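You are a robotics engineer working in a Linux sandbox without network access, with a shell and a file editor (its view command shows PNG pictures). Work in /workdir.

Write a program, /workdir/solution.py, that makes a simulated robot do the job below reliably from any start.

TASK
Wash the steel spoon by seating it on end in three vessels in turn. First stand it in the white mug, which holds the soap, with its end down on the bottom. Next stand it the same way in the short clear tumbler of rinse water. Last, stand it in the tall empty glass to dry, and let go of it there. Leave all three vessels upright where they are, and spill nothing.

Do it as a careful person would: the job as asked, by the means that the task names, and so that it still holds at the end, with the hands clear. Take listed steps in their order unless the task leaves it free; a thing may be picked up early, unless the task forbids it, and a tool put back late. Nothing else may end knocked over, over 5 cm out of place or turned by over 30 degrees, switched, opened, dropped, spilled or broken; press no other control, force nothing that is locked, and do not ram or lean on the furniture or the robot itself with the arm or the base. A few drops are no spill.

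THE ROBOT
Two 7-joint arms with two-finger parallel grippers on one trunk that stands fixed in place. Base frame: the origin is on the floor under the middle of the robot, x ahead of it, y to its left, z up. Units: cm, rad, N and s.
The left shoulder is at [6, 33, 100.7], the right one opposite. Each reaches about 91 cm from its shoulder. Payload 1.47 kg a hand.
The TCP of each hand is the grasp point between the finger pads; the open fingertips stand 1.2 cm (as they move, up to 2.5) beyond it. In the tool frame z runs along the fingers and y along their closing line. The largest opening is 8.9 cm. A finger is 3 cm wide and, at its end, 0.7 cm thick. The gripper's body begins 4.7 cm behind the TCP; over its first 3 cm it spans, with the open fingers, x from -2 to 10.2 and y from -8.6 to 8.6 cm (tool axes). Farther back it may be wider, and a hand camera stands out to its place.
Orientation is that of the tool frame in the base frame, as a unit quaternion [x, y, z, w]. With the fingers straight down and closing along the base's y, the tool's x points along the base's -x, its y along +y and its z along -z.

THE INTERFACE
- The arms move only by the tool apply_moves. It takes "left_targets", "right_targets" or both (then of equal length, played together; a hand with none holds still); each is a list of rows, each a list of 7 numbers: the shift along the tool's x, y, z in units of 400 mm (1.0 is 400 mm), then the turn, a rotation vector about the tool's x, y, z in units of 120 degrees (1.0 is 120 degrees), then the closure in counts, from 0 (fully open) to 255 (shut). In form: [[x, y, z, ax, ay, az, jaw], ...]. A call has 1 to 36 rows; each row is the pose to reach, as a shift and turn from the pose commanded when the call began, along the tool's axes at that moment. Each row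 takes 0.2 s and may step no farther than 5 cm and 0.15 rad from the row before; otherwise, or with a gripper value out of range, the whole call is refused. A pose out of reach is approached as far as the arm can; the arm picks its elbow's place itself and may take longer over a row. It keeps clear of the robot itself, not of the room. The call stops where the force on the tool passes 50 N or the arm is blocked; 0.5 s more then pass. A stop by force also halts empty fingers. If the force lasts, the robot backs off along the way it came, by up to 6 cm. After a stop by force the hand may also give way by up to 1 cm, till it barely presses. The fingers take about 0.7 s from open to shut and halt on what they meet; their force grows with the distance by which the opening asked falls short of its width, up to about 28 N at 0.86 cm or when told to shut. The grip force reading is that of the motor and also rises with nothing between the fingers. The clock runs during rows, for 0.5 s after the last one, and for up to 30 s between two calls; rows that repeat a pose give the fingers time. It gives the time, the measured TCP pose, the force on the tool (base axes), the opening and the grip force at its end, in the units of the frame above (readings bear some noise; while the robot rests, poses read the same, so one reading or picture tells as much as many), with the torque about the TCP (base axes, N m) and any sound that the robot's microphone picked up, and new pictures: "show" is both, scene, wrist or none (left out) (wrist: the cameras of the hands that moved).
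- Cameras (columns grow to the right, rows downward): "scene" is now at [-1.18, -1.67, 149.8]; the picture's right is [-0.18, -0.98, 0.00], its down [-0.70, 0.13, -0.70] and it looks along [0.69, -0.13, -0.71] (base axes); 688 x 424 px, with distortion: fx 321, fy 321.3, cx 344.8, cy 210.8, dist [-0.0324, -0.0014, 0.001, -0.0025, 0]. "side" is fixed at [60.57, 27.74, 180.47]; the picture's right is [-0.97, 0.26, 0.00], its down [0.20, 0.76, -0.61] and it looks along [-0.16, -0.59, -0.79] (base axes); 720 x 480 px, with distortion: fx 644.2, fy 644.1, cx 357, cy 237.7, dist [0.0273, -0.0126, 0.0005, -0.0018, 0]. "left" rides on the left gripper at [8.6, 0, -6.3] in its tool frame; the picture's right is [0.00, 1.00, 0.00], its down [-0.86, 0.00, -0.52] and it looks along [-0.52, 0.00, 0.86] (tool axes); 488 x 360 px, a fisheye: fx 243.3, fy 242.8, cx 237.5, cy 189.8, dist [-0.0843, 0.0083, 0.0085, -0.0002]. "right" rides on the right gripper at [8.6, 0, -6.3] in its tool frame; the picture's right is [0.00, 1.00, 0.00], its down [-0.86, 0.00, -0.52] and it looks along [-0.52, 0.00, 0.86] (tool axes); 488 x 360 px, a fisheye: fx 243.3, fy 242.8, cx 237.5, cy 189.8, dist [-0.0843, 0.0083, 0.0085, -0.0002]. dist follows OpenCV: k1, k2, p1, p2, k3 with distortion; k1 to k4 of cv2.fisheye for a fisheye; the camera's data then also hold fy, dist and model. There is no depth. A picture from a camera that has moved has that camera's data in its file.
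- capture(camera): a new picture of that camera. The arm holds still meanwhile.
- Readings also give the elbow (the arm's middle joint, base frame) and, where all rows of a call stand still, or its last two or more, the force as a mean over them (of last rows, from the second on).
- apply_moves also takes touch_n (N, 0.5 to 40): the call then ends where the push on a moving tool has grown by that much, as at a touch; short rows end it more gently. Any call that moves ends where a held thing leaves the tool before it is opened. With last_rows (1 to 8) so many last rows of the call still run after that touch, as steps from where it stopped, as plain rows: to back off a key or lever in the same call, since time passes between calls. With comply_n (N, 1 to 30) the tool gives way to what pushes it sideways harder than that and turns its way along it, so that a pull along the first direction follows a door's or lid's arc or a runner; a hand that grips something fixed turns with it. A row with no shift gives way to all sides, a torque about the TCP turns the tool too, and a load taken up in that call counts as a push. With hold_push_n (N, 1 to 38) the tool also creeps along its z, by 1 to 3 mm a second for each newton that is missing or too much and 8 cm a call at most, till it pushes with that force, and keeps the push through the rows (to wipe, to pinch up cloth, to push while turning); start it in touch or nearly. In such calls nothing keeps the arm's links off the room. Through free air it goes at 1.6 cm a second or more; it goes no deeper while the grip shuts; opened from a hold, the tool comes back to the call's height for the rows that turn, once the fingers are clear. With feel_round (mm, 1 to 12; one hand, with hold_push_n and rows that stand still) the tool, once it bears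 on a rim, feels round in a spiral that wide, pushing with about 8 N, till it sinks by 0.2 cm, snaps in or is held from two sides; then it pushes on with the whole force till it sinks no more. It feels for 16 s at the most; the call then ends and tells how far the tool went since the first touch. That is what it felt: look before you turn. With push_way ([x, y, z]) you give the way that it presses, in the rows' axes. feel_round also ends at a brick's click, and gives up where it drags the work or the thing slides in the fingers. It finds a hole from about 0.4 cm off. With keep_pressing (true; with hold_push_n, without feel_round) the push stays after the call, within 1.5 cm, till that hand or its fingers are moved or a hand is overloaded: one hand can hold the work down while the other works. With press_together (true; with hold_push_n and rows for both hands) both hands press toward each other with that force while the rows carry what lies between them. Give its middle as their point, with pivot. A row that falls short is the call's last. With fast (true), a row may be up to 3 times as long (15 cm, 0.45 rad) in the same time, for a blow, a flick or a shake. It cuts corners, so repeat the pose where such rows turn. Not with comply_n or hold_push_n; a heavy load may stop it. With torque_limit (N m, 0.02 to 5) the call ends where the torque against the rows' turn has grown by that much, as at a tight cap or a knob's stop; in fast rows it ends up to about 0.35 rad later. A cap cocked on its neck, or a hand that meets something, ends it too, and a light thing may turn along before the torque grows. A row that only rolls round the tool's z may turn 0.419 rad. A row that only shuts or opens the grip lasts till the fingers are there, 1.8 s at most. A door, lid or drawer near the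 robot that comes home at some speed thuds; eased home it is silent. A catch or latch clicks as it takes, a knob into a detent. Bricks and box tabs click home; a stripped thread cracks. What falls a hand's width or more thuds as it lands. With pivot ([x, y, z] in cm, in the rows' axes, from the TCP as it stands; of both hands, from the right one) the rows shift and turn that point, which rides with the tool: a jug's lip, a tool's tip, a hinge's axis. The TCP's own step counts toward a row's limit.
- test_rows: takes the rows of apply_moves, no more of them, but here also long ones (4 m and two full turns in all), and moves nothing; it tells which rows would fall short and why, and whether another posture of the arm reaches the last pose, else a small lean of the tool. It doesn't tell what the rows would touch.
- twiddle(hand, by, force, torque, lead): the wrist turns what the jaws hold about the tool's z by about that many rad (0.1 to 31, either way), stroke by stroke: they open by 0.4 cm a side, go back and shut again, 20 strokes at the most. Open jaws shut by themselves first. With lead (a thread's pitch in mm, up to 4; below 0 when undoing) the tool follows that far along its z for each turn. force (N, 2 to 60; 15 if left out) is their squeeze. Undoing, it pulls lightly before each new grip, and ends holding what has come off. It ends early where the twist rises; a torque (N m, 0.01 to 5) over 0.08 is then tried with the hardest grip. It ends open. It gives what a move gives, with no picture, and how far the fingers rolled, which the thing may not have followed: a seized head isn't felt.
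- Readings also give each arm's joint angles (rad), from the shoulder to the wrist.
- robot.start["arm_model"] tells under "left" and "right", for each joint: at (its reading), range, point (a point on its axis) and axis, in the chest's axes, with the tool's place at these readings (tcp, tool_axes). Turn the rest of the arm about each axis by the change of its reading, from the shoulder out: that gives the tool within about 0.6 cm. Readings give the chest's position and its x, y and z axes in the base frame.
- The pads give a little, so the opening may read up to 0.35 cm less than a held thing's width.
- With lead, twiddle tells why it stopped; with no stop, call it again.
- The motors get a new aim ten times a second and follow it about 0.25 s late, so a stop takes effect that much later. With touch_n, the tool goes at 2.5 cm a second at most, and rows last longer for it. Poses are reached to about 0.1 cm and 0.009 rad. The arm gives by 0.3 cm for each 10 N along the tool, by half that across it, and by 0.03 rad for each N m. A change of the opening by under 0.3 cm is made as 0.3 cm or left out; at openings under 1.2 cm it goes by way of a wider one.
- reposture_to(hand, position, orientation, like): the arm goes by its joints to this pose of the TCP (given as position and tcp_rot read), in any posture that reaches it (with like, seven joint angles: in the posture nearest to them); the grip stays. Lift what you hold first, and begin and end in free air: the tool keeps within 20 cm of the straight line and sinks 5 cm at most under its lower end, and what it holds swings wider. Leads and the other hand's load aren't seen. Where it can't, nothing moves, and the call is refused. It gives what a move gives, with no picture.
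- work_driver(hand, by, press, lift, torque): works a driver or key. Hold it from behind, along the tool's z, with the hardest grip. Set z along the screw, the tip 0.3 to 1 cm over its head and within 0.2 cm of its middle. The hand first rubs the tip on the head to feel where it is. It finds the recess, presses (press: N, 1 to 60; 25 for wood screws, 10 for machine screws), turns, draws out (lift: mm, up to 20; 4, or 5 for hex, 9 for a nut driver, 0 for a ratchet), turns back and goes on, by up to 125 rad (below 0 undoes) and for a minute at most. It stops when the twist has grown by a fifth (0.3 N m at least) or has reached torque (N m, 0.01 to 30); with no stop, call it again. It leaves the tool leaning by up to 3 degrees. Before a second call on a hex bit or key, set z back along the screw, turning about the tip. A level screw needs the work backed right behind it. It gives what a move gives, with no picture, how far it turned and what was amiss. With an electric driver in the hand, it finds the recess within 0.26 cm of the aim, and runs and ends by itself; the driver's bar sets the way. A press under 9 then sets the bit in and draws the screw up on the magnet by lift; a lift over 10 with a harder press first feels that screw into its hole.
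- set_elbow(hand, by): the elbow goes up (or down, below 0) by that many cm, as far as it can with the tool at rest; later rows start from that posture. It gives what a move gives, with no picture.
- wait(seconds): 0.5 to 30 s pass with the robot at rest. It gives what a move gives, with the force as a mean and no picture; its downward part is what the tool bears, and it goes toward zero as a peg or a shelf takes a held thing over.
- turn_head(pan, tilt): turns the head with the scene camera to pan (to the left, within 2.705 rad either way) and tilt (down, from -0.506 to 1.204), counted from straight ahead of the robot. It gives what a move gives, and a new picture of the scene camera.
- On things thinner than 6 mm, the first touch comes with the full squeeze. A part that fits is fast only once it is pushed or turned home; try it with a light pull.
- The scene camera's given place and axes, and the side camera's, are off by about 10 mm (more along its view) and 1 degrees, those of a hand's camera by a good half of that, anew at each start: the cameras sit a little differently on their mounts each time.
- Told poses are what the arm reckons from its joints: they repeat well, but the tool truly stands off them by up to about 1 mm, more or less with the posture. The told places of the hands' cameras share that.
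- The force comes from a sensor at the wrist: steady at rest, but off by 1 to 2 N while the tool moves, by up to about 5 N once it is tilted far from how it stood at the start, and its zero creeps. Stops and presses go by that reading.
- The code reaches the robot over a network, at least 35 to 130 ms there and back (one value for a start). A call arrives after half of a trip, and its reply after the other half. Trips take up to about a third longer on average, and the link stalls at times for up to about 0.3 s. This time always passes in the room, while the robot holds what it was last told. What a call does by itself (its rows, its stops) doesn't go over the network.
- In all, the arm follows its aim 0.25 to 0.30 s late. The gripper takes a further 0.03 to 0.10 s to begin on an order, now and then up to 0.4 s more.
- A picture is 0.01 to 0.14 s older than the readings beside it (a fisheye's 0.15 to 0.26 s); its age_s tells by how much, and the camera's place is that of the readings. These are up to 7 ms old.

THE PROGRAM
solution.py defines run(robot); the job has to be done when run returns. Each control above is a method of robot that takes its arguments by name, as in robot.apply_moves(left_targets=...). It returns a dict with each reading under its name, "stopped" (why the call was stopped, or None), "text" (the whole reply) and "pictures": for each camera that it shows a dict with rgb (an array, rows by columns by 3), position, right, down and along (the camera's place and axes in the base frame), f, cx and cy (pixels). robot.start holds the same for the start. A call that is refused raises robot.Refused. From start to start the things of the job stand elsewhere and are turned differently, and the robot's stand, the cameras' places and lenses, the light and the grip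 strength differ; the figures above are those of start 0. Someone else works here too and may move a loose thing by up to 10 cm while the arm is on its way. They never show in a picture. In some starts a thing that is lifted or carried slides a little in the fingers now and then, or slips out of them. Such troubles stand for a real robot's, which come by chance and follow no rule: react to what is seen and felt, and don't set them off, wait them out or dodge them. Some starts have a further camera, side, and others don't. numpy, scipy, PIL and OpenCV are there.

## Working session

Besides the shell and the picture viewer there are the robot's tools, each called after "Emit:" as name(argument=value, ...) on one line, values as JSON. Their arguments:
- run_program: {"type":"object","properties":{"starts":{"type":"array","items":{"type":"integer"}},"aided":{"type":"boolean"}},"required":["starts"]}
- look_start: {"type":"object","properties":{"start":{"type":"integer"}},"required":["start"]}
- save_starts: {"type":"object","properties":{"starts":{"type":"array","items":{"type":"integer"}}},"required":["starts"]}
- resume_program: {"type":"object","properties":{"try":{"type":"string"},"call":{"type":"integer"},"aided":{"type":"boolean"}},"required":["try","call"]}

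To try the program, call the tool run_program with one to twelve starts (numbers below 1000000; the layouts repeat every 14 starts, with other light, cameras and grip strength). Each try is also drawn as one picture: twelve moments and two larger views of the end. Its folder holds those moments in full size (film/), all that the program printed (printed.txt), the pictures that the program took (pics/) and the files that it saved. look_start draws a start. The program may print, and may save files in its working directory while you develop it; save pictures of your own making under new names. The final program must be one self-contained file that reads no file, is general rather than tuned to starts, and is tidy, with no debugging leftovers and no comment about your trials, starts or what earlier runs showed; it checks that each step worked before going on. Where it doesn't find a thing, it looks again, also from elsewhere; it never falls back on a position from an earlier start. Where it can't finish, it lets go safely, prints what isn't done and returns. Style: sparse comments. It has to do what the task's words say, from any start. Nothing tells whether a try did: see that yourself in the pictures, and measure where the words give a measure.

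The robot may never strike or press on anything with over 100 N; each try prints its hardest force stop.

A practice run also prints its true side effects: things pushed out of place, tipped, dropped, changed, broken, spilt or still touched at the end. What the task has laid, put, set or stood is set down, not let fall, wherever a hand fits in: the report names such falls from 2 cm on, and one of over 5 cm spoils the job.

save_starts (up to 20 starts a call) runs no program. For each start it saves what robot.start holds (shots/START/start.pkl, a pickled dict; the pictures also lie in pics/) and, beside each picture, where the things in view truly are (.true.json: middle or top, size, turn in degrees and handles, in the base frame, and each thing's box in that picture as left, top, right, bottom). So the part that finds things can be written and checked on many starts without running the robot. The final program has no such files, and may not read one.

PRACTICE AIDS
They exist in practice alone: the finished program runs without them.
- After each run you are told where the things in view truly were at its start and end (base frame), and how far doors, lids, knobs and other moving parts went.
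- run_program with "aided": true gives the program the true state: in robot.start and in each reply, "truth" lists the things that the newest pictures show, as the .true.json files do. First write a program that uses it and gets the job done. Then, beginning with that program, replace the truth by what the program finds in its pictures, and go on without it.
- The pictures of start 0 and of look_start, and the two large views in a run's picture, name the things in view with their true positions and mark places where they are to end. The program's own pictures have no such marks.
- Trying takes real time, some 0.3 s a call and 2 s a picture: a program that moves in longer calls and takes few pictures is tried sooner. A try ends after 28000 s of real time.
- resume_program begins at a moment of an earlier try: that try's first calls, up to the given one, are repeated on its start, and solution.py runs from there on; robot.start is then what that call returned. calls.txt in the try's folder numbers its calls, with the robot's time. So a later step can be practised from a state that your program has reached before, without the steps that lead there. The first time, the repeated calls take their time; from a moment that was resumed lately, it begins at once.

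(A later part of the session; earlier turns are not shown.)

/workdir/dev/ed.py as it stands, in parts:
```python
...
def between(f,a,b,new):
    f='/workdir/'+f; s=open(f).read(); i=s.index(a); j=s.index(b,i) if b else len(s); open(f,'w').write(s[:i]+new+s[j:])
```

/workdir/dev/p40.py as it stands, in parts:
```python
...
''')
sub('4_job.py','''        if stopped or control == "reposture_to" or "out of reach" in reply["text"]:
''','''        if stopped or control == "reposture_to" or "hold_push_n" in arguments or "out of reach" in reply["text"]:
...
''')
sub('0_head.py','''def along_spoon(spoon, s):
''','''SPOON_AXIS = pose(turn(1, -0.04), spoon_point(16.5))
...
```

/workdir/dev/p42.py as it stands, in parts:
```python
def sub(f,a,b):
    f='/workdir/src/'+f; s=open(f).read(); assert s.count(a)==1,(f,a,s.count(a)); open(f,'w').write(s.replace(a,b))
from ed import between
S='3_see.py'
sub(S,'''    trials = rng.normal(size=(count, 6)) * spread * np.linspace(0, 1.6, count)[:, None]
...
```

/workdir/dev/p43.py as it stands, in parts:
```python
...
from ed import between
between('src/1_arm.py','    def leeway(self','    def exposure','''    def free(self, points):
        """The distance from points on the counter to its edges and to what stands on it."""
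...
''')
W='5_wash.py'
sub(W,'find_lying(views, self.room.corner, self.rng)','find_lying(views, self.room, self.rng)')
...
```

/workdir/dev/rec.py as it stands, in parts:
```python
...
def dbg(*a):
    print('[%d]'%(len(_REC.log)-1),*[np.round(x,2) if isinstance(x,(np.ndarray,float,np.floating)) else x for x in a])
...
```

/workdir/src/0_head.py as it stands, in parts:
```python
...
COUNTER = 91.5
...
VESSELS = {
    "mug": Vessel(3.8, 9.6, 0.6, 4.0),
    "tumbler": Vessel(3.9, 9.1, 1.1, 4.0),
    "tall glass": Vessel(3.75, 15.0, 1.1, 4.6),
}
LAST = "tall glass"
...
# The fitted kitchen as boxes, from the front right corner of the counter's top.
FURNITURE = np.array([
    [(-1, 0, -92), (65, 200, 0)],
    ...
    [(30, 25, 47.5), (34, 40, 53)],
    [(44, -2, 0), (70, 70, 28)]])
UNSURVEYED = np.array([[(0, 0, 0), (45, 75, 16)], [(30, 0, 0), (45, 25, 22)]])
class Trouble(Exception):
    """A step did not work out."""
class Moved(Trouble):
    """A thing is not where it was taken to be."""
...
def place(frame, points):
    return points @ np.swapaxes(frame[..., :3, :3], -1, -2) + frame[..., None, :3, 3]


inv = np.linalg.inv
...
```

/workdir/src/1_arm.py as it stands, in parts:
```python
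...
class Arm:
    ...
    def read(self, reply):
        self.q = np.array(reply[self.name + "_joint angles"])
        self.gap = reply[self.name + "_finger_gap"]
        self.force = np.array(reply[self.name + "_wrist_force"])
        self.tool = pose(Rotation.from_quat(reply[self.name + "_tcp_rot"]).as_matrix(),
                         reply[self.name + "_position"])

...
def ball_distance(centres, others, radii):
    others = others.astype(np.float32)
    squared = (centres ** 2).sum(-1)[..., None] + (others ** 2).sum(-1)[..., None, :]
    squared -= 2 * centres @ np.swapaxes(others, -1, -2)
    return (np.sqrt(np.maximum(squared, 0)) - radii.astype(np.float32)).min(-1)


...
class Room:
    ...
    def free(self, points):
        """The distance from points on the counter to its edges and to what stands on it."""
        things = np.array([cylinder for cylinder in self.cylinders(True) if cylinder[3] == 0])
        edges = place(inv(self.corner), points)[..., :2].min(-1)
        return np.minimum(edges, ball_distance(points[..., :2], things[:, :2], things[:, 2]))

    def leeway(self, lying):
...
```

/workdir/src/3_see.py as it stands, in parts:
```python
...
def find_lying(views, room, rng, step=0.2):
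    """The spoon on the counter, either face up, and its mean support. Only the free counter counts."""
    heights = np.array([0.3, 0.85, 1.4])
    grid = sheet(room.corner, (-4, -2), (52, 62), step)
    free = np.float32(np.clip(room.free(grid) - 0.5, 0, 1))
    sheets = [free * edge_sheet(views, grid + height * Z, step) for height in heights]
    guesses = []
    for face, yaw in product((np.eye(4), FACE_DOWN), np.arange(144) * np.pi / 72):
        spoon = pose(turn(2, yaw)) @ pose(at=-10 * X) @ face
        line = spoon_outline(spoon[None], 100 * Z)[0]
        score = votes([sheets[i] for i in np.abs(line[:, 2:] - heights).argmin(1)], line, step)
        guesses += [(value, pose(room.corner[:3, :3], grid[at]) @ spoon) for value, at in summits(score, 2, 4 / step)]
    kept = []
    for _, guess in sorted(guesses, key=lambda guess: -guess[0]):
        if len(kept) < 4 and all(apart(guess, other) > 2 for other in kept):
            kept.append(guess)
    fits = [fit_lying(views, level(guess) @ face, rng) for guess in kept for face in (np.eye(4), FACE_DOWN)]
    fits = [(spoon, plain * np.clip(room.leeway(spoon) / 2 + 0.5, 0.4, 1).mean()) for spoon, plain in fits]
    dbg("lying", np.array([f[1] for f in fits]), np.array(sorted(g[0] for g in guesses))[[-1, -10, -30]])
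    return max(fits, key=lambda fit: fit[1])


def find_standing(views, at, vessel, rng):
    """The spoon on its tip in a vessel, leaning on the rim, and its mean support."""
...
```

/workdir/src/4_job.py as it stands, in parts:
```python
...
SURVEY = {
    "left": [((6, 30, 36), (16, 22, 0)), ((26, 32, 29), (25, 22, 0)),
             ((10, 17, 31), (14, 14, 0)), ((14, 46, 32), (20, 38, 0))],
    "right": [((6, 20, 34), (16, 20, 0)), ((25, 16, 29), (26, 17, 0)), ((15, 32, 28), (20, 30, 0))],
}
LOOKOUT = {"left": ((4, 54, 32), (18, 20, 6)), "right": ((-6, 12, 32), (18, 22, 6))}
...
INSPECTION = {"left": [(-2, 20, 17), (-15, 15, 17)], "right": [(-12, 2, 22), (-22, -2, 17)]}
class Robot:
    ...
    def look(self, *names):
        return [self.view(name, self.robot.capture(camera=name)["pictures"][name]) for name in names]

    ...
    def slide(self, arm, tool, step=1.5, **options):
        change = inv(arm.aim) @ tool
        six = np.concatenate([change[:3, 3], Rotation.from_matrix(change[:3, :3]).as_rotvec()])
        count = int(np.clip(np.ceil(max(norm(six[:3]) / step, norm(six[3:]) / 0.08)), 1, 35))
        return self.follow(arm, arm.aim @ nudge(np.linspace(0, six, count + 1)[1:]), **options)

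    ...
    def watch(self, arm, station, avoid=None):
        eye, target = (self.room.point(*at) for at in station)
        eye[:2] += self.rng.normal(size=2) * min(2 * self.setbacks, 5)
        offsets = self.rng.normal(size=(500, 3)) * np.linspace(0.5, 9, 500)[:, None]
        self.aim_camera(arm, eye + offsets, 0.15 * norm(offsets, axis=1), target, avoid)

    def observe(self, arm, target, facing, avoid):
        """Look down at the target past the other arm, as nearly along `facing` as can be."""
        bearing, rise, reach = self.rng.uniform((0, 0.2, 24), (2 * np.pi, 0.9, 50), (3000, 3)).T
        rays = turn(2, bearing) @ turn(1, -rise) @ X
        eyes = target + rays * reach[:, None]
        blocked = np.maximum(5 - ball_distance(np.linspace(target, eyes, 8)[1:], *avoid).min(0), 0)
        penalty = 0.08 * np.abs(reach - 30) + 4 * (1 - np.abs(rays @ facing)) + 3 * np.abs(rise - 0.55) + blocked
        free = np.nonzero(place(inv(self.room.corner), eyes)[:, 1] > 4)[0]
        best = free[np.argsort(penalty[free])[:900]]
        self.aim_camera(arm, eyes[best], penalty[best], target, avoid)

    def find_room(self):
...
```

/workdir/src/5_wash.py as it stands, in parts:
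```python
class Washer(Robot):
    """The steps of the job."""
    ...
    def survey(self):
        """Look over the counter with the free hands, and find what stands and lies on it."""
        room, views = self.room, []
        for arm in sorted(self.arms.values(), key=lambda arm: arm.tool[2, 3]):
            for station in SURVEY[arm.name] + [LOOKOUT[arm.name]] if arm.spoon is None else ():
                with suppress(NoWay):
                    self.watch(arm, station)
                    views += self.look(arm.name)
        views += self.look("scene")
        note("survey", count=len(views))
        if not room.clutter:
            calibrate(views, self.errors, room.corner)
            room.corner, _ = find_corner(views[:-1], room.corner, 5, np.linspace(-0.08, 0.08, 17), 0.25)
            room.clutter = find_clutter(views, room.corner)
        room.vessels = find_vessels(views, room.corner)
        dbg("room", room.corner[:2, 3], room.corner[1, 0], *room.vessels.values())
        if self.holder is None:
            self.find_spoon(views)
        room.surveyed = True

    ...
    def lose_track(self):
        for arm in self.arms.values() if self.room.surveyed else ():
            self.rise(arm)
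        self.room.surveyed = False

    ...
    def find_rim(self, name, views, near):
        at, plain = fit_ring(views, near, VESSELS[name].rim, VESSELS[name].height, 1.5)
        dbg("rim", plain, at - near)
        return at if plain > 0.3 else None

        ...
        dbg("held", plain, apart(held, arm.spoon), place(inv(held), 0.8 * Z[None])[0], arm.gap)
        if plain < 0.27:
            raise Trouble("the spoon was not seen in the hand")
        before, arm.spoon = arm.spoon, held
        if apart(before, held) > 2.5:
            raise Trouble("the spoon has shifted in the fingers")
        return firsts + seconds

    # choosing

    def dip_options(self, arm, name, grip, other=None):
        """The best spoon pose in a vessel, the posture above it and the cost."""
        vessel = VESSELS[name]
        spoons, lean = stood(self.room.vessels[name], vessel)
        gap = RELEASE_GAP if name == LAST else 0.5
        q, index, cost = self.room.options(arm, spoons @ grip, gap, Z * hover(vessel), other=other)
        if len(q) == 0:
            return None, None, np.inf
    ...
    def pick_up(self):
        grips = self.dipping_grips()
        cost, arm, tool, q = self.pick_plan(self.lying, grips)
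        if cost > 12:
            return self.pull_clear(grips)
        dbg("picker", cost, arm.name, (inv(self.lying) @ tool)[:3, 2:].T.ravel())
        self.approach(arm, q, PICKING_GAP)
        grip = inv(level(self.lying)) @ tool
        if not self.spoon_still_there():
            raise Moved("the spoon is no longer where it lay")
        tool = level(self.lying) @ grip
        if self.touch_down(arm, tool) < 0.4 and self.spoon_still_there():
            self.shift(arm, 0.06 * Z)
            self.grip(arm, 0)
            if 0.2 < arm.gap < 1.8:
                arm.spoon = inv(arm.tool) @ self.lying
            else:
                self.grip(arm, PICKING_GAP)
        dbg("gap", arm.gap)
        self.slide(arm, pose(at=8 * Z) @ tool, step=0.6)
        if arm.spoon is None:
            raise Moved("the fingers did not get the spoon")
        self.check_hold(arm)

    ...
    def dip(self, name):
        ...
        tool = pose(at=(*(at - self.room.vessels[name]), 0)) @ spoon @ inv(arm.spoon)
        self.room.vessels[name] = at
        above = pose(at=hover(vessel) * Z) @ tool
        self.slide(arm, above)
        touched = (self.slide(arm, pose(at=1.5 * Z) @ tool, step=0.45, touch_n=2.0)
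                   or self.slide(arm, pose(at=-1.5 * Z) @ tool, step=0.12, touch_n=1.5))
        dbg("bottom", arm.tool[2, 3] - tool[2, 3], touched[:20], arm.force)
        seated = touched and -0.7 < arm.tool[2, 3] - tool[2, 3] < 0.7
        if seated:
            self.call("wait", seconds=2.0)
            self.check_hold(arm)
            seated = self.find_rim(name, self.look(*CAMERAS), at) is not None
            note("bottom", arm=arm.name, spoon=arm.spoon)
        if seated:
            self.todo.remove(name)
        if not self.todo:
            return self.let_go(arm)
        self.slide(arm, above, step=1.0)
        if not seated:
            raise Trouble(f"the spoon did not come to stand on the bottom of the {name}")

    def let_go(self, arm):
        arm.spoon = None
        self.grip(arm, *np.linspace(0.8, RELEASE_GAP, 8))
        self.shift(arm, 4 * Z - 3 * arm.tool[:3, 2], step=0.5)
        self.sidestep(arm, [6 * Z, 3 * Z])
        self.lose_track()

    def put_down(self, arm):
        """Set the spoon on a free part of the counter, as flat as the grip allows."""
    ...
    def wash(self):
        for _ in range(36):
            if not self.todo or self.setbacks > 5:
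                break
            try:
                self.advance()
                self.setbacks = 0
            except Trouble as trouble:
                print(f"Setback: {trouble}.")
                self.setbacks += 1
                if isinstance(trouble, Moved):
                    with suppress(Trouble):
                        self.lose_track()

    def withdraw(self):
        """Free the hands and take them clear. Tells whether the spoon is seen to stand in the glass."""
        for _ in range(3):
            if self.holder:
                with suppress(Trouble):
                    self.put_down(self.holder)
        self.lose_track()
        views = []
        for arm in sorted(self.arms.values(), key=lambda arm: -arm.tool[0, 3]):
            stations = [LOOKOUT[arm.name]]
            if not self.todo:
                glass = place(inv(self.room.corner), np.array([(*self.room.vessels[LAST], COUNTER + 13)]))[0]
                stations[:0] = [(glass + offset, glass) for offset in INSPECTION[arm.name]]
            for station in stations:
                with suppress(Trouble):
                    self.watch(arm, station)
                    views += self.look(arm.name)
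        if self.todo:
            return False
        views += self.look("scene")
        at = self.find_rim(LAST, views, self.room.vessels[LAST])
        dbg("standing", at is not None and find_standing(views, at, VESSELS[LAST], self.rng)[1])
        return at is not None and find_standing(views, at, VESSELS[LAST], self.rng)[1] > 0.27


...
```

```bash
cd /workdir/dev; cat > p44.py <<'EOF'
def sub(f,a,b):
    f='/workdir/src/'+f; s=open(f).read(); assert s.count(a)==1,(f,a,s.count(a)); open(f,'w').write(s.replace(a,b))
from ed import between
sub('0_head.py','''FURNITURE = np.array([''','''BACK_ROW = 44
FURNITURE = np.array([''')
sub('0_head.py','[(44, -2, 0), (70, 70, 28)]','[(BACK_ROW, -2, 0), (70, 70, 28)]')
sub('1_arm.py','''        edges = place(inv(self.corner), points)[..., :2].min(-1)
        return np.minimum(edges, ball_distance(points[..., :2], things[:, :2], things[:, 2]))
''','''        x, y, _ = np.moveaxis(place(inv(self.corner), points), -1, 0)
        return np.minimum.reduce([x, y, BACK_ROW - x, ball_distance(points[..., :2], things[:, :2], things[:, 2])])
''')
sub('3_see.py','(-4, -2), (52, 62), step)','(-4, -2), (BACK_ROW + 2, 62), step)')
W='5_wash.py'
sub(W,'''        if seated:
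            self.todo.remove(name)
        if not self.todo:
            return self.let_go(arm)
        self.slide(arm, above, step=1.0)
        if not seated:
            raise Trouble(f"the spoon did not come to stand on the bottom of the {name}")
''','''        if seated and name == LAST:
            self.let_go(arm)
            self.check_glass()
        else:
            self.slide(arm, above, step=1.0)
        if not seated:
            raise Trouble(f"the spoon did not come to stand on the bottom of the {name}")
        self.todo.remove(name)
''')
sub(W,'''    # choosing
''','''    def check_glass(self):
        views, near = [], self.room.vessels[LAST]
        glass = place(inv(self.room.corner), np.array([(*near, COUNTER + 13)]))[0]
        for arm in self.far_arm_first():
            views += self.tour(arm, [(glass + offset, glass) for offset in INSPECTION[arm.name]])
        views += self.look("scene")
        at = self.find_rim(LAST, views, near)
        plain = 0 if at is None else find_standing(views, at, VESSELS[LAST], self.rng)[1]
        dbg("standing", plain)
        if plain < 0.27:
            raise Moved(f"the spoon is not seen standing in the {LAST}")

    # choosing
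''')
sub(W,'''            for station in SURVEY[arm.name] + [LOOKOUT[arm.name]] if arm.spoon is None else ():
                with suppress(NoWay):
                    self.watch(arm, station)
                    views += self.look(arm.name)
''','''            if arm.spoon is None:
                views += self.tour(arm, SURVEY[arm.name])
''')
sub('4_job.py','''    def observe(self, arm''','''    def tour(self, arm, stations):
        """Views from those of the stations that the arm gets to, ending at its lookout."""
        views = []
        for station in stations + [LOOKOUT[arm.name]]:
            with suppress(NoWay):
                self.watch(arm, station)
                views += self.look(arm.name)
        return views

    def observe(self, arm''')
sub(W,'self.far_arm_first()','sorted(self.arms.values(), key=lambda arm: -arm.tool[0, 3])')
between('src/'+W,'    def withdraw(self)','','''    def give_up(self):
        """Free the hands and take them clear."""
        for _ in range(3):
            if self.holder:
                with suppress(Trouble):
                    self.put_down(self.holder)
        self.lose_track()
        for arm in self.arms.values():
            with suppress(Trouble):
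                self.watch(arm, LOOKOUT[arm.name])


def run(robot):
    washer = Washer(robot)
    try:
        washer.find_room()
        washer.wash()
        if washer.todo:
            washer.give_up()
    except (Trouble, robot.Refused) as trouble:
        print(f"Stopped: {trouble}.")
    for name in washer.todo:
        print(f"Not done: standing the spoon in the {name}.")
''')
sub(W,'''            except Trouble as trouble:
                print(f"Setback''','''            except (Trouble, self.robot.Refused) as trouble:
                print(f"Setback''')
EOF
python3 p44.py; sh build.sh; sed -i 's/^find_standing=.*/find_standing=lambda *a:(0,1)/' dry.py; timeout 300 python3 dry.py 4 | tail -12
cat > force3.py <<'EOF'


_call=Washer.call
def _call2(s,control,**k):
    r=_call(s,control,**k)
    which=('mug','tumbler')[int(s.room.corner[0,3]>44.5)]
    if control=='wait' and k['seconds']==2.0 and s.todo[0]==which and not getattr(s,'_put',0):
        s._put=1; s.let_go(s.holder); raise Moved('TEST left in '+which)
    return r
Washer.call=_call2
_cg=Washer.check_glass
def _cg2(s):
    _cg(s); raise Moved('TEST not seen')
Washer.check_glass=_cg2
EOF
cat ../src/[0-9]_*.py force3.py rec.py | sed 's/for _ in range(36):/for _ in range(20):/' > ../solution.py
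```

```text
touched -0.05
gap 0.3
meeting 5.79 [19.9  33.78 27.23 20.12 21.49 12.85]
taken 0.3 0.3 [0. 0. 0.] [ 0.  0. -0.]
dip mug 0.72 [-1.46 -0.43  1.5   1.64 -0.62  1.58 -1.55]
bottom -0.0 touch [0. 0. 0.]
dip tumbler 0.22 [-0.42 -0.53  1.07  1.91 -0.58  1.36 -1.66]
bottom 0.0 touch [0. 0. 0.]
dip tall glass 1.71 [-1.08 -0.14  1.21  1.66 -0.83  1.   -1.93]
bottom 0.0 touch [0. 0. 0.]
standing 1
123 16.16495966911316
```

Emit:
run_program(starts=[2,3,4,5,6,7,8,9,11,12,13], aided=true)

```text
start 2: the program ran to its end; ended at 688 s after 538 calls; force stops 0; side effects: none; picture: runs/015_start2/film.png
truly, at the start (base frame, cm): spoon middle [67.0, -4.0, 92.4], turned 180.0 degrees; mug middle [69.2, -33.1, 96.2], turned -13.0 degrees; tumbler middle [59.9, -20.3, 96.1], turned -9.0 degrees; tall glass middle [75.8, -13.6, 99.0], turned -122.0 degrees; black pot middle [60.6, 19.5, 96.8], turned -163.0 degrees
truly, at the end (base frame, cm): spoon middle [75.6, -11.9, 101.8], turned -78.0 degrees; mug middle [69.2, -33.1, 96.2], turned -13.0 degrees; tumbler middle [60.3, -19.7, 96.1], turned 2.0 degrees; tall glass middle [75.8, -13.6, 99.0], turned -122.0 degrees; black pot middle [60.6, 19.5, 96.8], turned -163.0 degrees; colander middle [85.3, 16.5, 98.5], turned -148.0 degrees; lid middle [86.2, -28.0, 111.7], turned -158.0 degrees; dishwasher program dial middle [49.5, 0.0, 79.5], turned to 0.0 degrees (shut 0.0, open 240.0); dressing bottle middle [86.2, -28.0, 101.9], turned -158.0 degrees; lid middle [93.0, -12.0, 100.9], turned 180.0 degrees
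truly, parts that move: dishwasher program dial turns from 0 (shut) to 240 (open) degrees: 0 at the start, 0 to 0 on the way, 0 at the end; far dish cupboard door turns from 0 (shut) to 88 (open) degrees: 0 at the start, 0 to 0 on the way, 0 at the end; upper light switch turns from 0 (shut) to 36 (open) degrees: 36 at the start, 36 to 36 on the way, 36 at the end; near dish cupboard door turns from 0 (shut) to 105 (open) degrees: 0 at the start, 0 to 0 on the way, 0 at the end
Setback: TEST left in tumbler.
  ! 224 apply_moves 292.7 ['stopped in row 15 (right hand): the held thing left the tool; the commanded pose is now the measured one']
Setback: the spoon slipped out.
  posture off 280 [ 0.36 -0.   -0.36 -0.    0.01  0.   -0.  ] [-0.35  0.03  0.51  1.67  0.76  1.23  2.26]
Setback: the spoon has shifted in the fingers.
  posture off 430 [ 0.27  0.   -0.28  0.    0.01  0.01 -0.  ] [ 0.46  0.04 -0.19  2.03  1.48  0.64 -0.91]
Setback: the spoon is not seen standing in the tall glass.
real 1652 cpu 111

start 3: the program ran to its end; ended at 693 s after 509 calls; force stops 0; side effects: none; picture: runs/015_start3/film.png
truly, at the start (base frame, cm): spoon middle [82.3, 14.1, 92.4], turned -173.0 degrees; mug middle [67.7, -9.8, 96.2], turned -5.0 degrees; tumbler middle [64.2, 10.2, 96.1], turned -94.0 degrees; tall glass middle [82.8, 2.4, 99.0], turned 53.0 degrees; freezer door middle [51.3, -49.9, 143.8], turned to 0.0 degrees (shut 0.0, open 78.0)
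truly, at the end (base frame, cm): spoon middle [82.5, 4.2, 101.8], turned -77.0 degrees; mug middle [67.7, -9.8, 96.2], turned -5.0 degrees; tumbler middle [64.2, 10.2, 96.1], turned -94.0 degrees; tall glass middle [82.8, 2.4, 99.0], turned 53.0 degrees; black pot middle [70.6, 44.5, 96.8], turned -163.0 degrees; colander middle [95.3, 41.5, 98.5], turned -148.0 degrees; dishwasher program dial middle [59.5, 25.0, 79.5], turned to 0.0 degrees (shut 0.0, open 240.0); lid middle [96.2, -3.0, 111.7], turned -158.0 degrees; dishwasher start button middle [60.4, -3.0, 78.9], slid to -0.0 (shut 0.0, open 0.2); dressing bottle middle [96.2, -3.0, 101.9], turned -158.0 degrees
truly, parts that move: freezer door turns from 0 (shut) to 78 (open) degrees: 0 at the start, 0 to 0 on the way, 0 at the end; dishwasher start button slides from 0 (shut) to 2 (open) mm: -0 at the start, -0 to -0 on the way, -0 at the end; dishwasher program dial turns from 0 (shut) to 240 (open) degrees: 0 at the start, 0 to 0 on the way, 0 at the end; dishwasher power button slides from 0 (shut) to 2 (open) mm: -0 at the start, -0 to -0 on the way, -0 at the end; dishwasher door turns from 0 (shut) to 88 (open) degrees: -0 at the start, -0 to -0 on the way, -0 at the end
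Setback: TEST left in tumbler.
REFUSED 250 reposture_to it found no way there; nothing moved
  ! 250 apply_moves 343.9 ['right hand out of reach, approached as far as the arm can: row 22 (row 22: the arm would meet the other arm; short by 0.4 cm and 0.035 rad)']
Setback: no place for the right camera.
  ! 291 apply_moves 397.3 ['left hand out of reach, approached as far as the arm can: row 34 (row 34: the arm would meet the other arm; short by 0.5 cm and 0.0 rad)']
  ! 292 apply_moves 399.3 ['left hand out of reach, approached as far as the arm can: row 5 (row 5: the arm would meet the other arm; short by 0.4 cm and 0.0 rad)']
Setback: the spoon did not come to stand on the bottom of the tall glass.
Setback: no place for the right camera.
Setback: no place for the right camera.
Setback: TEST not seen.
Not done: standing the spoon in the tall glass.
real 1487 cpu 87

start 4: the program ran to its end; ended at 764 s after 534 calls; force stops 0; side effects: none; picture: runs/015_start4/film.png
truly, at the start (base frame, cm): spoon middle [65.4, -23.5, 92.4], turned -13.0 degrees; mug middle [51.3, -37.1, 96.2], turned 101.0 degrees; tumbler middle [44.7, -13.1, 96.1], turned 27.0 degrees; tall glass middle [64.8, -35.2, 99.0], turned 157.0 degrees; black pot middle [50.6, 14.5, 96.8], turned -163.0 degrees
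truly, at the end (base frame, cm): spoon middle [54.4, -38.8, 99.7], turned -175.0 degrees; mug middle [51.3, -37.1, 96.2], turned 101.0 degrees; tumbler middle [44.7, -13.1, 96.1], turned 27.0 degrees; tall glass middle [64.8, -35.2, 99.0], turned 157.0 degrees; black pot middle [50.6, 14.5, 96.8], turned -163.0 degrees; colander middle [75.3, 11.5, 98.5], turned -148.0 degrees; lid middle [76.2, -33.0, 111.7], turned -158.0 degrees; dishwasher power button middle [40.4, 1.0, 78.9], slid to -0.0 (shut 0.0, open 0.2); dishwasher program dial middle [39.5, -5.0, 79.5], turned to 0.0 degrees (shut 0.0, open 240.0); dressing bottle middle [76.2, -33.0, 101.9], turned -158.0 degrees
truly, parts that move: dishwasher program dial turns from 0 (shut) to 240 (open) degrees: 0 at the start, 0 to 0 on the way, 0 at the end; dishwasher power button slides from 0 (shut) to 2 (open) mm: -0 at the start, -0 to -0 on the way, -0 at the end; dishwasher start button slides from 0 (shut) to 2 (open) mm: -0 at the start, -0 to -0 on the way, -0 at the end; upper light switch turns from 0 (shut) to 36 (open) degrees: 36 at the start, 36 to 36 on the way, 36 at the end; near dish cupboard door turns from 0 (shut) to 105 (open) degrees: 0 at the start, 0 to 0 on the way, 0 at the end; far dish cupboard door turns from 0 (shut) to 88 (open) degrees: 0 at the start, 0 to 0 on the way, 0 at the end
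Setback: the fingers did not get the spoon.
Setback: TEST left in mug.
  posture off 227 [-0.29  0.01  0.29 -0.01  0.    0.01 -0.  ] [ 0.61 -0.01 -0.44  1.48  0.01  1.56 -1.26]
Setback: no hand can get at the spoon in the mug.
  posture off 290 [-0.36 -0.    0.35  0.    0.01  0.   -0.01] [ 0.65 -0.03 -0.36  1.67  0.69  1.28 -2.61]
Setback: no hand can get at the spoon in the mug.
Setback: no hand can get at the spoon in the mug.
Setback: no hand can get at the spoon in the mug.
Setback: no hand can get at the spoon in the mug.
Setback: no hand can get at the spoon in the mug.
Setback: no hand can get at the spoon in the mug.
Not done: standing the spoon in the mug.
Not done: standing the spoon in the tumbler.
Not done: standing the spoon in the tall glass.
real 1683 cpu 179

start 5: the program ran to its end; ended at 759 s after 543 calls; force stops 0; side effects: none; picture: runs/015_start5/film.png
truly, at the start (base frame, cm): spoon middle [62.0, -4.0, 92.4], turned 180.0 degrees; mug middle [62.1, -33.5, 96.2], turned -19.0 degrees; tumbler middle [56.1, -19.6, 96.1], turned 170.0 degrees; tall glass middle [71.0, -13.8, 99.0], turned 174.0 degrees; black pot middle [55.6, 19.5, 96.8], turned -163.0 degrees
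truly, at the end (base frame, cm): spoon middle [70.5, -12.0, 101.9], turned -82.0 degrees; mug middle [62.0, -33.5, 96.2], turned -19.0 degrees; tumbler middle [56.1, -19.6, 96.1], turned 170.0 degrees; tall glass middle [71.0, -13.8, 99.0], turned 174.0 degrees; black pot middle [55.6, 19.5, 96.8], turned -163.0 degrees; colander middle [80.3, 16.5, 98.5], turned -148.0 degrees; lid middle [81.2, -28.0, 111.7], turned -158.0 degrees; dishwasher power button middle [45.4, 6.0, 78.9], slid to -0.0 (shut 0.0, open 0.2); dishwasher program dial middle [44.5, 0.0, 79.5], turned to 0.0 degrees (shut 0.0, open 240.0); lid middle [88.0, -12.0, 100.9], turned 180.0 degrees
truly, parts that move: dishwasher program dial turns from 0 (shut) to 240 (open) degrees: 0 at the start, 0 to 0 on the way, 0 at the end; dishwasher power button slides from 0 (shut) to 2 (open) mm: -0 at the start, -0 to -0 on the way, -0 at the end; dishwasher start button slides from 0 (shut) to 2 (open) mm: -0 at the start, -0 to -0 on the way, -0 at the end; freezer door turns from 0 (shut) to 78 (open) degrees: 0 at the start, 0 to 0 on the way, 0 at the end; far dish cupboard door turns from 0 (shut) to 88 (open) degrees: 0 at the start, 0 to 0 on the way, 0 at the end; near dish cupboard door turns from 0 (shut) to 105 (open) degrees: 0 at the start, 0 to 0 on the way, 0 at the end
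.3 cm and 0.0 rad)']
Setback: the right hand missed the spoon.
  ! 142 reposture_to 188.2 ['heard: thud', 'stopped (left hand): the held thing left the tool; the commanded pose is now the measured one']
Setback: the spoon slipped out.
Setback: TEST left in mug.
  posture off 290 [-0.54  0.    0.54 -0.   -0.    0.   -0.  ] [ 0.84  0.   -0.07  1.2  -0.38  1.53  1.19]
REFUSED 295 reposture_to it found no way there; nothing moved
  ! 295 apply_moves 419.2 ['right hand out of reach, approached as far as the arm can: row 22 (row 22: the arm would meet the other arm; short by 0.9 cm and 0.017 rad)']
REFUSED 296 reposture_to it found no way there; nothing moved
  ! 296 apply_moves 420.1 ['right hand out of reach, approached as far as the arm can: row 1 (row 1: the arm would meet the other arm; short by 0.9 cm and 0.017 rad)']
Setback: the spoon has shifted in the fingers.
Setback: TEST not seen.
real 1600 cpu 136

start 6: the program ran to its end; ended at 692 s after 523 calls; force stops 0; side effects: none; picture: runs/015_start6/film.png
truly, at the start (base frame, cm): spoon middle [62.0, -9.0, 92.4], turned 180.0 degrees; mug middle [51.4, -35.3, 96.2], turned 7.0 degrees; tumbler middle [53.2, -20.0, 96.1], turned 96.0 degrees; tall glass middle [67.7, -29.8, 99.0], turned 114.0 degrees; black pot middle [55.6, 14.5, 96.8], turned -163.0 degrees
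truly, at the end (base frame, cm): spoon middle [49.7, -32.8, 99.7], turned -93.0 degrees; mug middle [51.4, -35.3, 96.2], turned 7.0 degrees; tumbler middle [53.2, -20.0, 96.1], turned 96.0 degrees; tall glass middle [67.7, -29.8, 99.0], turned 114.0 degrees; black pot middle [55.6, 14.5, 96.8], turned -163.0 degrees; lid middle [81.2, -33.0, 111.7], turned -158.0 degrees; colander middle [80.3, 11.5, 98.5], turned -148.0 degrees; dressing bottle middle [81.2, -33.0, 101.9], turned -158.0 degrees
truly, parts that move: dishwasher program dial turns from 0 (shut) to 240 (open) degrees: 0 at the start, 0 to 0 on the way, 0 at the end; upper light switch turns from 0 (shut) to 36 (open) degrees: 36 at the start, 36 to 36 on the way, 36 at the end; lower light switch turns from 0 (shut) to 36 (open) degrees: 36 at the start, 36 to 36 on the way, 36 at the end; far dish cupboard door turns from 0 (shut) to 88 (open) degrees: 0 at the start, 0 to 0 on the way, 0 at the end; near dish cupboard door turns from 0 (shut) to 105 (open) degrees: 0 at the start, 0 to 0 on the way, 0 at the end
Setback: the fingers did not get the spoon.
Setback: the spoon has shifted in the fingers.
Setback: the spoon has shifted in the fingers.
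Setback: the hands cannot meet.
Setback: the hands cannot meet.
Setback: the hands cannot meet.
Setback: the hands cannot meet.
  ! 313 apply_moves 410.3 ['stopped in row 5 (left hand): the held thing left the tool; the commanded pose is now the measured one']
Setback: the spoon slipped out.
  posture off 347 [-0.32  0.    0.33 -0.   -0.01  0.    0.  ] [-0.09  0.02  0.24  1.4   0.01  1.45  0.55]
  ! 385 apply_moves 502.1 ['stopped in row 6 (left hand): the held thing left the tool; the commanded pose is now the measured one']
Setback: the spoon slipped out.
Setback: TEST left in mug.
Not done: standing the spoon in the mug.
Not done: standing the spoon in the tumbler.
Not done: standing the spoon in the tall glass.
real 1572 cpu 121

start 7: the program ran to its end; ended at 643 s after 476 calls; force stops 0; side effects: none; picture: runs/015_start7/film.png
truly, at the start (base frame, cm): spoon middle [62.0, -4.0, 92.4], turned 180.0 degrees; mug middle [53.7, -32.9, 96.2], turned 132.0 degrees; tumbler middle [56.8, -18.8, 96.1], turned -145.0 degrees; tall glass middle [77.2, -15.6, 99.0], turned 6.0 degrees; black pot middle [55.6, 19.5, 96.8], turned -163.0 degrees
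truly, at the end (base frame, cm): spoon middle [76.3, -13.9, 101.9], turned -60.0 degrees; mug middle [53.7, -32.9, 96.2], turned 132.0 degrees; tumbler middle [56.8, -18.8, 96.1], turned -145.0 degrees; tall glass middle [77.2, -15.6, 99.0], turned 6.0 degrees; black pot middle [55.6, 19.5, 96.8], turned -163.0 degrees; lid middle [81.2, -28.0, 111.7], turned -158.0 degrees; dressing bottle middle [81.2, -28.0, 101.9], turned -158.0 degrees; tumbler middle [88.0, -27.0, 143.2], turned 180.0 degrees; colander middle [80.3, 16.5, 98.5], turned -148.0 degrees
truly, parts that move: dishwasher program dial turns from 0 (shut) to 240 (open) degrees: 0 at the start, 0 to 0 on the way, 0 at the end; dishwasher power button slides from 0 (shut) to 2 (open) mm: -0 at the start, -0 to -0 on the way, -0 at the end; near dish cupboard door turns from 0 (shut) to 105 (open) degrees: 0 at the start, 0 to 0 on the way, 0 at the end; far dish cupboard door turns from 0 (shut) to 88 (open) degrees: 0 at the start, 0 to 0 on the way, 0 at the end; upper light switch turns from 0 (shut) to 36 (open) degrees: 36 at the start, 36 to 36 on the way, 36 at the end
Setback: TEST left in mug.
Setback: the spoon is not seen standing in the tall glass.
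Setback: the spoon was not found.
Setback: the spoon was not found.
Setback: the spoon was not found.
real 1470 cpu 125

start 8: the program ran to its end; ended at 501 s after 379 calls; force stops 0; side effects: none; picture: runs/015_start8/film.png
truly, at the start (base frame, cm): spoon middle [67.0, -9.0, 92.4], turned 180.0 degrees; mug middle [60.1, -37.8, 96.2], turned 34.0 degrees; tumbler middle [54.2, -20.6, 96.1], turned -173.0 degrees; tall glass middle [71.8, -23.3, 99.0], turned 10.0 degrees; black pot middle [60.6, 14.5, 96.8], turned -163.0 degrees
truly, at the end (base frame, cm): spoon middle [70.1, -24.6, 101.9], turned 31.0 degrees; mug middle [60.1, -37.8, 96.2], turned 34.0 degrees; tumbler middle [54.2, -20.6, 96.1], turned -173.0 degrees; tall glass middle [71.8, -23.3, 99.0], turned 10.0 degrees; black pot middle [60.6, 14.5, 96.8], turned -163.0 degrees; lid middle [86.2, -33.0, 111.7], turned -158.0 degrees; colander middle [85.3, 11.5, 98.5], turned -148.0 degrees; dressing bottle middle [86.2, -33.0, 101.9], turned -158.0 degrees; dishwasher start button middle [50.4, -33.0, 78.9], slid to -0.0 (shut 0.0, open 0.2)
truly, parts that move: dishwasher program dial turns from 0 (shut) to 240 (open) degrees: 0 at the start, 0 to 0 on the way, 0 at the end; dishwasher power button slides from 0 (shut) to 2 (open) mm: -0 at the start, -0 to -0 on the way, -0 at the end; dishwasher start button slides from 0 (shut) to 2 (open) mm: -0 at the start, -0 to -0 on the way, -0 at the end; near dish cupboard door turns from 0 (shut) to 105 (open) degrees: 0 at the start, 0 to 0 on the way, 0 at the end; upper light switch turns from 0 (shut) to 36 (open) degrees: 36 at the start, 36 to 36 on the way, 36 at the end
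Setback: TEST left in tumbler.
REFUSED 152 reposture_to it found no way there; nothing moved
  ! 152 apply_moves 205.3 ['left hand out of reach, approached as far as the arm can: row 10 (row 10: the arm would meet the other arm; short by 0.4 cm and 0.017 rad)']
Setback: TEST not seen.
real 1152 cpu 87

start 9: the program ran to its end; ended at 452 s after 347 calls; force stops 0; side effects: none; picture: runs/015_start9/film.png
truly, at the start (base frame, cm): spoon middle [71.7, -9.7, 92.4], turned 0.0 degrees; mug middle [49.5, -34.9, 96.2], turned 72.0 degrees; tumbler middle [56.2, -20.8, 96.1], turned -136.0 degrees; tall glass middle [63.5, -34.1, 99.0], turned 121.0 degrees; black pot middle [55.6, 14.5, 96.8], turned -163.0 degrees
truly, at the end (base frame, cm): spoon middle [61.7, -35.3, 102.0], turned 36.0 degrees; mug middle [49.5, -34.9, 96.2], turned 71.0 degrees; tumbler middle [56.2, -20.8, 96.1], turned -136.0 degrees; tall glass middle [63.5, -34.1, 99.0], turned 121.0 degrees; black pot middle [55.6, 14.5, 96.8], turned -163.0 degrees; colander middle [80.3, 11.5, 98.5], turned -148.0 degrees; dishwasher power button middle [45.4, 1.0, 78.9], slid to -0.0 (shut 0.0, open 0.2); lid middle [81.2, -33.0, 111.7], turned -158.0 degrees; dishwasher program dial middle [44.5, -5.0, 79.5], turned to 0.0 degrees (shut 0.0, open 240.0); lid middle [88.0, -17.0, 100.9], turned 180.0 degrees; dressing bottle middle [81.2, -33.0, 101.9], turned -158.0 degrees
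truly, parts that move: dishwasher program dial turns from 0 (shut) to 240 (open) degrees: 0 at the start, 0 to 0 on the way, 0 at the end; dishwasher power button slides from 0 (shut) to 2 (open) mm: -0 at the start, -0 to -0 on the way, -0 at the end; dishwasher start button slides from 0 (shut) to 2 (open) mm: -0 at the start, -0 to -0 on the way, -0 at the end
  posture off 26 [-0.29 -0.01  0.3  -0.   -0.01 -0.    0.02] [ 1.25  0.04 -1.02  1.42  0.15  1.98 -2.74]
REFUSED 108 reposture_to it found no way there; nothing moved
Setback: TEST left in mug.
Setback: TEST not seen.
real 1054 cpu 76

start 11: the program ran to its end; ended at 817 s after 645 calls; force stops 0; side effects: none; picture: runs/015_start11/film.png
truly, at the start (base frame, cm): spoon middle [56.5, -8.3, 92.4], turned -179.0 degrees; mug middle [63.6, -31.5, 96.2], turned -63.0 degrees; tumbler middle [56.3, -17.7, 96.1], turned -114.0 degrees; tall glass middle [74.4, -17.7, 99.0], turned -88.0 degrees; black pot middle [55.6, 19.5, 96.8], turned -163.0 degrees
truly, at the end (base frame, cm): spoon middle [73.6, -19.5, 101.9], turned 78.0 degrees; mug middle [65.4, -32.2, 96.2], turned -37.0 degrees; tumbler middle [56.3, -17.7, 96.1], turned -114.0 degrees; tall glass middle [74.4, -17.7, 99.0], turned -88.0 degrees; black pot middle [55.6, 19.5, 96.8], turned -163.0 degrees; colander middle [80.3, 16.5, 98.5], turned -148.0 degrees; lid middle [81.2, -28.0, 111.7], turned -158.0 degrees; dishwasher power button middle [45.4, 6.0, 78.9], slid to -0.0 (shut 0.0, open 0.2); dishwasher program dial middle [44.5, 0.0, 79.5], turned to 0.0 degrees (shut 0.0, open 240.0); dressing bottle middle [81.2, -28.0, 101.9], turned -158.0 degrees; lid middle [88.0, -12.0, 100.9], turned 180.0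 degrees; dishwasher start button middle [45.4, -28.0, 78.9], slid to -0.0 (shut 0.0, open 0.2)
truly, parts that move: dishwasher program dial turns from 0 (shut) to 240 (open) degrees: 0 at the start, 0 to 0 on the way, 0 at the end; dishwasher power button slides from 0 (shut) to 2 (open) mm: -0 at the start, -0 to -0 on the way, -0 at the end; dishwasher start button slides from 0 (shut) to 2 (open) mm: -0 at the start, -0 to -0 on the way, -0 at the end; upper light switch turns from 0 (shut) to 36 (open) degrees: 36 at the start, 36 to 36 on the way, 36 at the end; near dish cupboard door turns from 0 (shut) to 105 (open) degrees: 0 at the start, 0 to 0 on the way, 0 at the end; far dish cupboard door turns from 0 (shut) to 88 (open) degrees: 0 at the start, 0 to 0 on the way, 0 at the end
Setback: the fingers did not get the spoon.
REFUSED 154 reposture_to it found no way there; nothing moved
Setback: TEST left in mug.
Setback: the spoon has shifted in the fingers.
Setback: the spoon did not come to stand on the bottom of the mug.
Setback: the spoon was not seen in the hand.
Setback: the spoon was not seen in the hand.
Setback: TEST not seen.
real 1780 cpu 128

start 12: the program ran to its end; ended at 639 s after 466 calls; force stops 0; side effects: none; picture: runs/015_start12/film.png
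truly, at the start (base frame, cm): spoon middle [62.0, -4.0, 92.4], turned 180.0 degrees; mug middle [59.6, -30.8, 96.2], turned -176.0 degrees; tumbler middle [54.1, -17.0, 96.1], turned -166.0 degrees; tall glass middle [68.3, -14.4, 99.0], turned -48.0 degrees; black pot middle [55.6, 19.5, 96.8], turned -163.0 degrees
truly, at the end (base frame, cm): spoon middle [68.8, -17.1, 102.0], turned 88.0 degrees; mug middle [60.1, -30.0, 96.2], turned -173.0 degrees; tumbler middle [53.8, -17.6, 96.1], turned -163.0 degrees; tall glass middle [68.8, -14.9, 99.0], turned -52.0 degrees; black pot middle [55.6, 19.5, 96.8], turned -163.0 degrees; lid middle [81.2, -28.0, 111.7], turned -158.0 degrees; colander middle [80.3, 16.5, 98.5], turned -148.0 degrees; dressing bottle middle [81.2, -28.0, 101.9], turned -158.0 degrees; dishwasher start button middle [45.4, -28.0, 78.9], slid to -0.0 (shut 0.0, open 0.2)
truly, parts that move: dishwasher program dial turns from 0 (shut) to 240 (open) degrees: 0 at the start, 0 to 0 on the way, 0 at the end; dishwasher power button slides from 0 (shut) to 2 (open) mm: -0 at the start, -0 to -0 on the way, -0 at the end; dishwasher start button slides from 0 (shut) to 2 (open) mm: -0 at the start, -0 to -0 on the way, -0 at the end; far dish cupboard door turns from 0 (shut) to 88 (open) degrees: 0 at the start, 0 to 0 on the way, 0 at the end; upper light switch turns from 0 (shut) to 36 (open) degrees: 36 at the start, 36 to 36 on the way, 36 at the end; lower light switch turns from 0 (shut) to 36 (open) degrees: 36 at the start, 36 to 36 on the way, 36 at the end
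Setback: TEST left in mug.
Setback: the spoon did not come to stand on the bottom of the tumbler.
Setback: the spoon did not come to stand on the bottom of the tall glass.
Setback: the hands cannot meet.
Setback: the hands cannot meet.
Setback: the hands cannot meet.
Setback: TEST not seen.
Not done: standing the spoon in the tall glass.
real 1467 cpu 101

start 13: the program ran to its end; ended at 805 s after 588 calls; force stops 0; side effects: mug was pushed out of place; picture: runs/015_start13/film.png
truly, at the start (base frame, cm): spoon middle [57.0, -9.0, 92.4], turned 180.0 degrees; mug middle [53.4, -33.4, 96.2], turned -98.0 degrees; tumbler middle [40.3, -36.5, 96.1], turned -84.0 degrees; tall glass middle [58.4, -19.7, 99.0], turned 169.0 degrees; black pot middle [50.6, 14.5, 96.8], turned -163.0 degrees
truly, at the end (base frame, cm): spoon middle [56.5, -20.4, 102.0], turned 50.0 degrees; mug middle [55.2, -34.7, 96.2], turned -175.0 degrees; tumbler middle [40.3, -36.5, 96.1], turned -84.0 degrees; tall glass middle [58.4, -19.7, 99.0], turned 169.0 degrees; black pot middle [50.6, 14.5, 96.8], turned -163.0 degrees; lid middle [76.2, -33.0, 111.7], turned -158.0 degrees; colander middle [75.3, 11.5, 98.5], turned -148.0 degrees; dressing bottle middle [76.2, -33.0, 101.9], turned -158.0 degrees
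truly, parts that move: dishwasher program dial turns from 0 (shut) to 240 (open) degrees: 0 at the start, 0 to 0 on the way, 0 at the end; dishwasher power button slides from 0 (shut) to 2 (open) mm: -0 at the start, -0 to -0 on the way, -0 at the end; dishwasher start button slides from 0 (shut) to 2 (open) mm: -0 at the start, -0 to -0 on the way, -0 at the end; far dish cupboard door turns from 0 (shut) to 88 (open) degrees: 0 at the start, 0 to 0 on the way, 0 at the end
m is stretched; short by 0.1 cm and 0.07 rad)']
  ! 378 apply_moves 518.9 ['right hand out of reach, approached as far as the arm can: row 10 (row 10: the arm is stretched; short by 0.3 cm and 0.017 rad)']
  ! 379 apply_moves 526.2 ['right hand out of reach, approached as far as the arm can: row 34 (row 34: the arm is stretched; short by 0.3 cm and 0.017 rad)']
  ! 385 apply_moves 532.5 ['right hand out of reach, approached as far as the arm can: row 1 (row 1: the arm is stretched; short by 0.4 cm and 0.0 rad)']
  posture off 391 [-0.24 -0.01  0.26 -0.01 -0.02  0.    0.01] [ 1.41  0.05 -1.2   1.34  0.01  1.53 -2.56]
Setback: the spoon is not seen standing in the tall glass.
Setback: the right hand missed the spoon.
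Setback: the right hand missed the spoon.
Not done: standing the spoon in the mug.
Not done: standing the spoon in the tumbler.
Not done: standing the spoon in the tall glass.
real 1777 cpu 149
```

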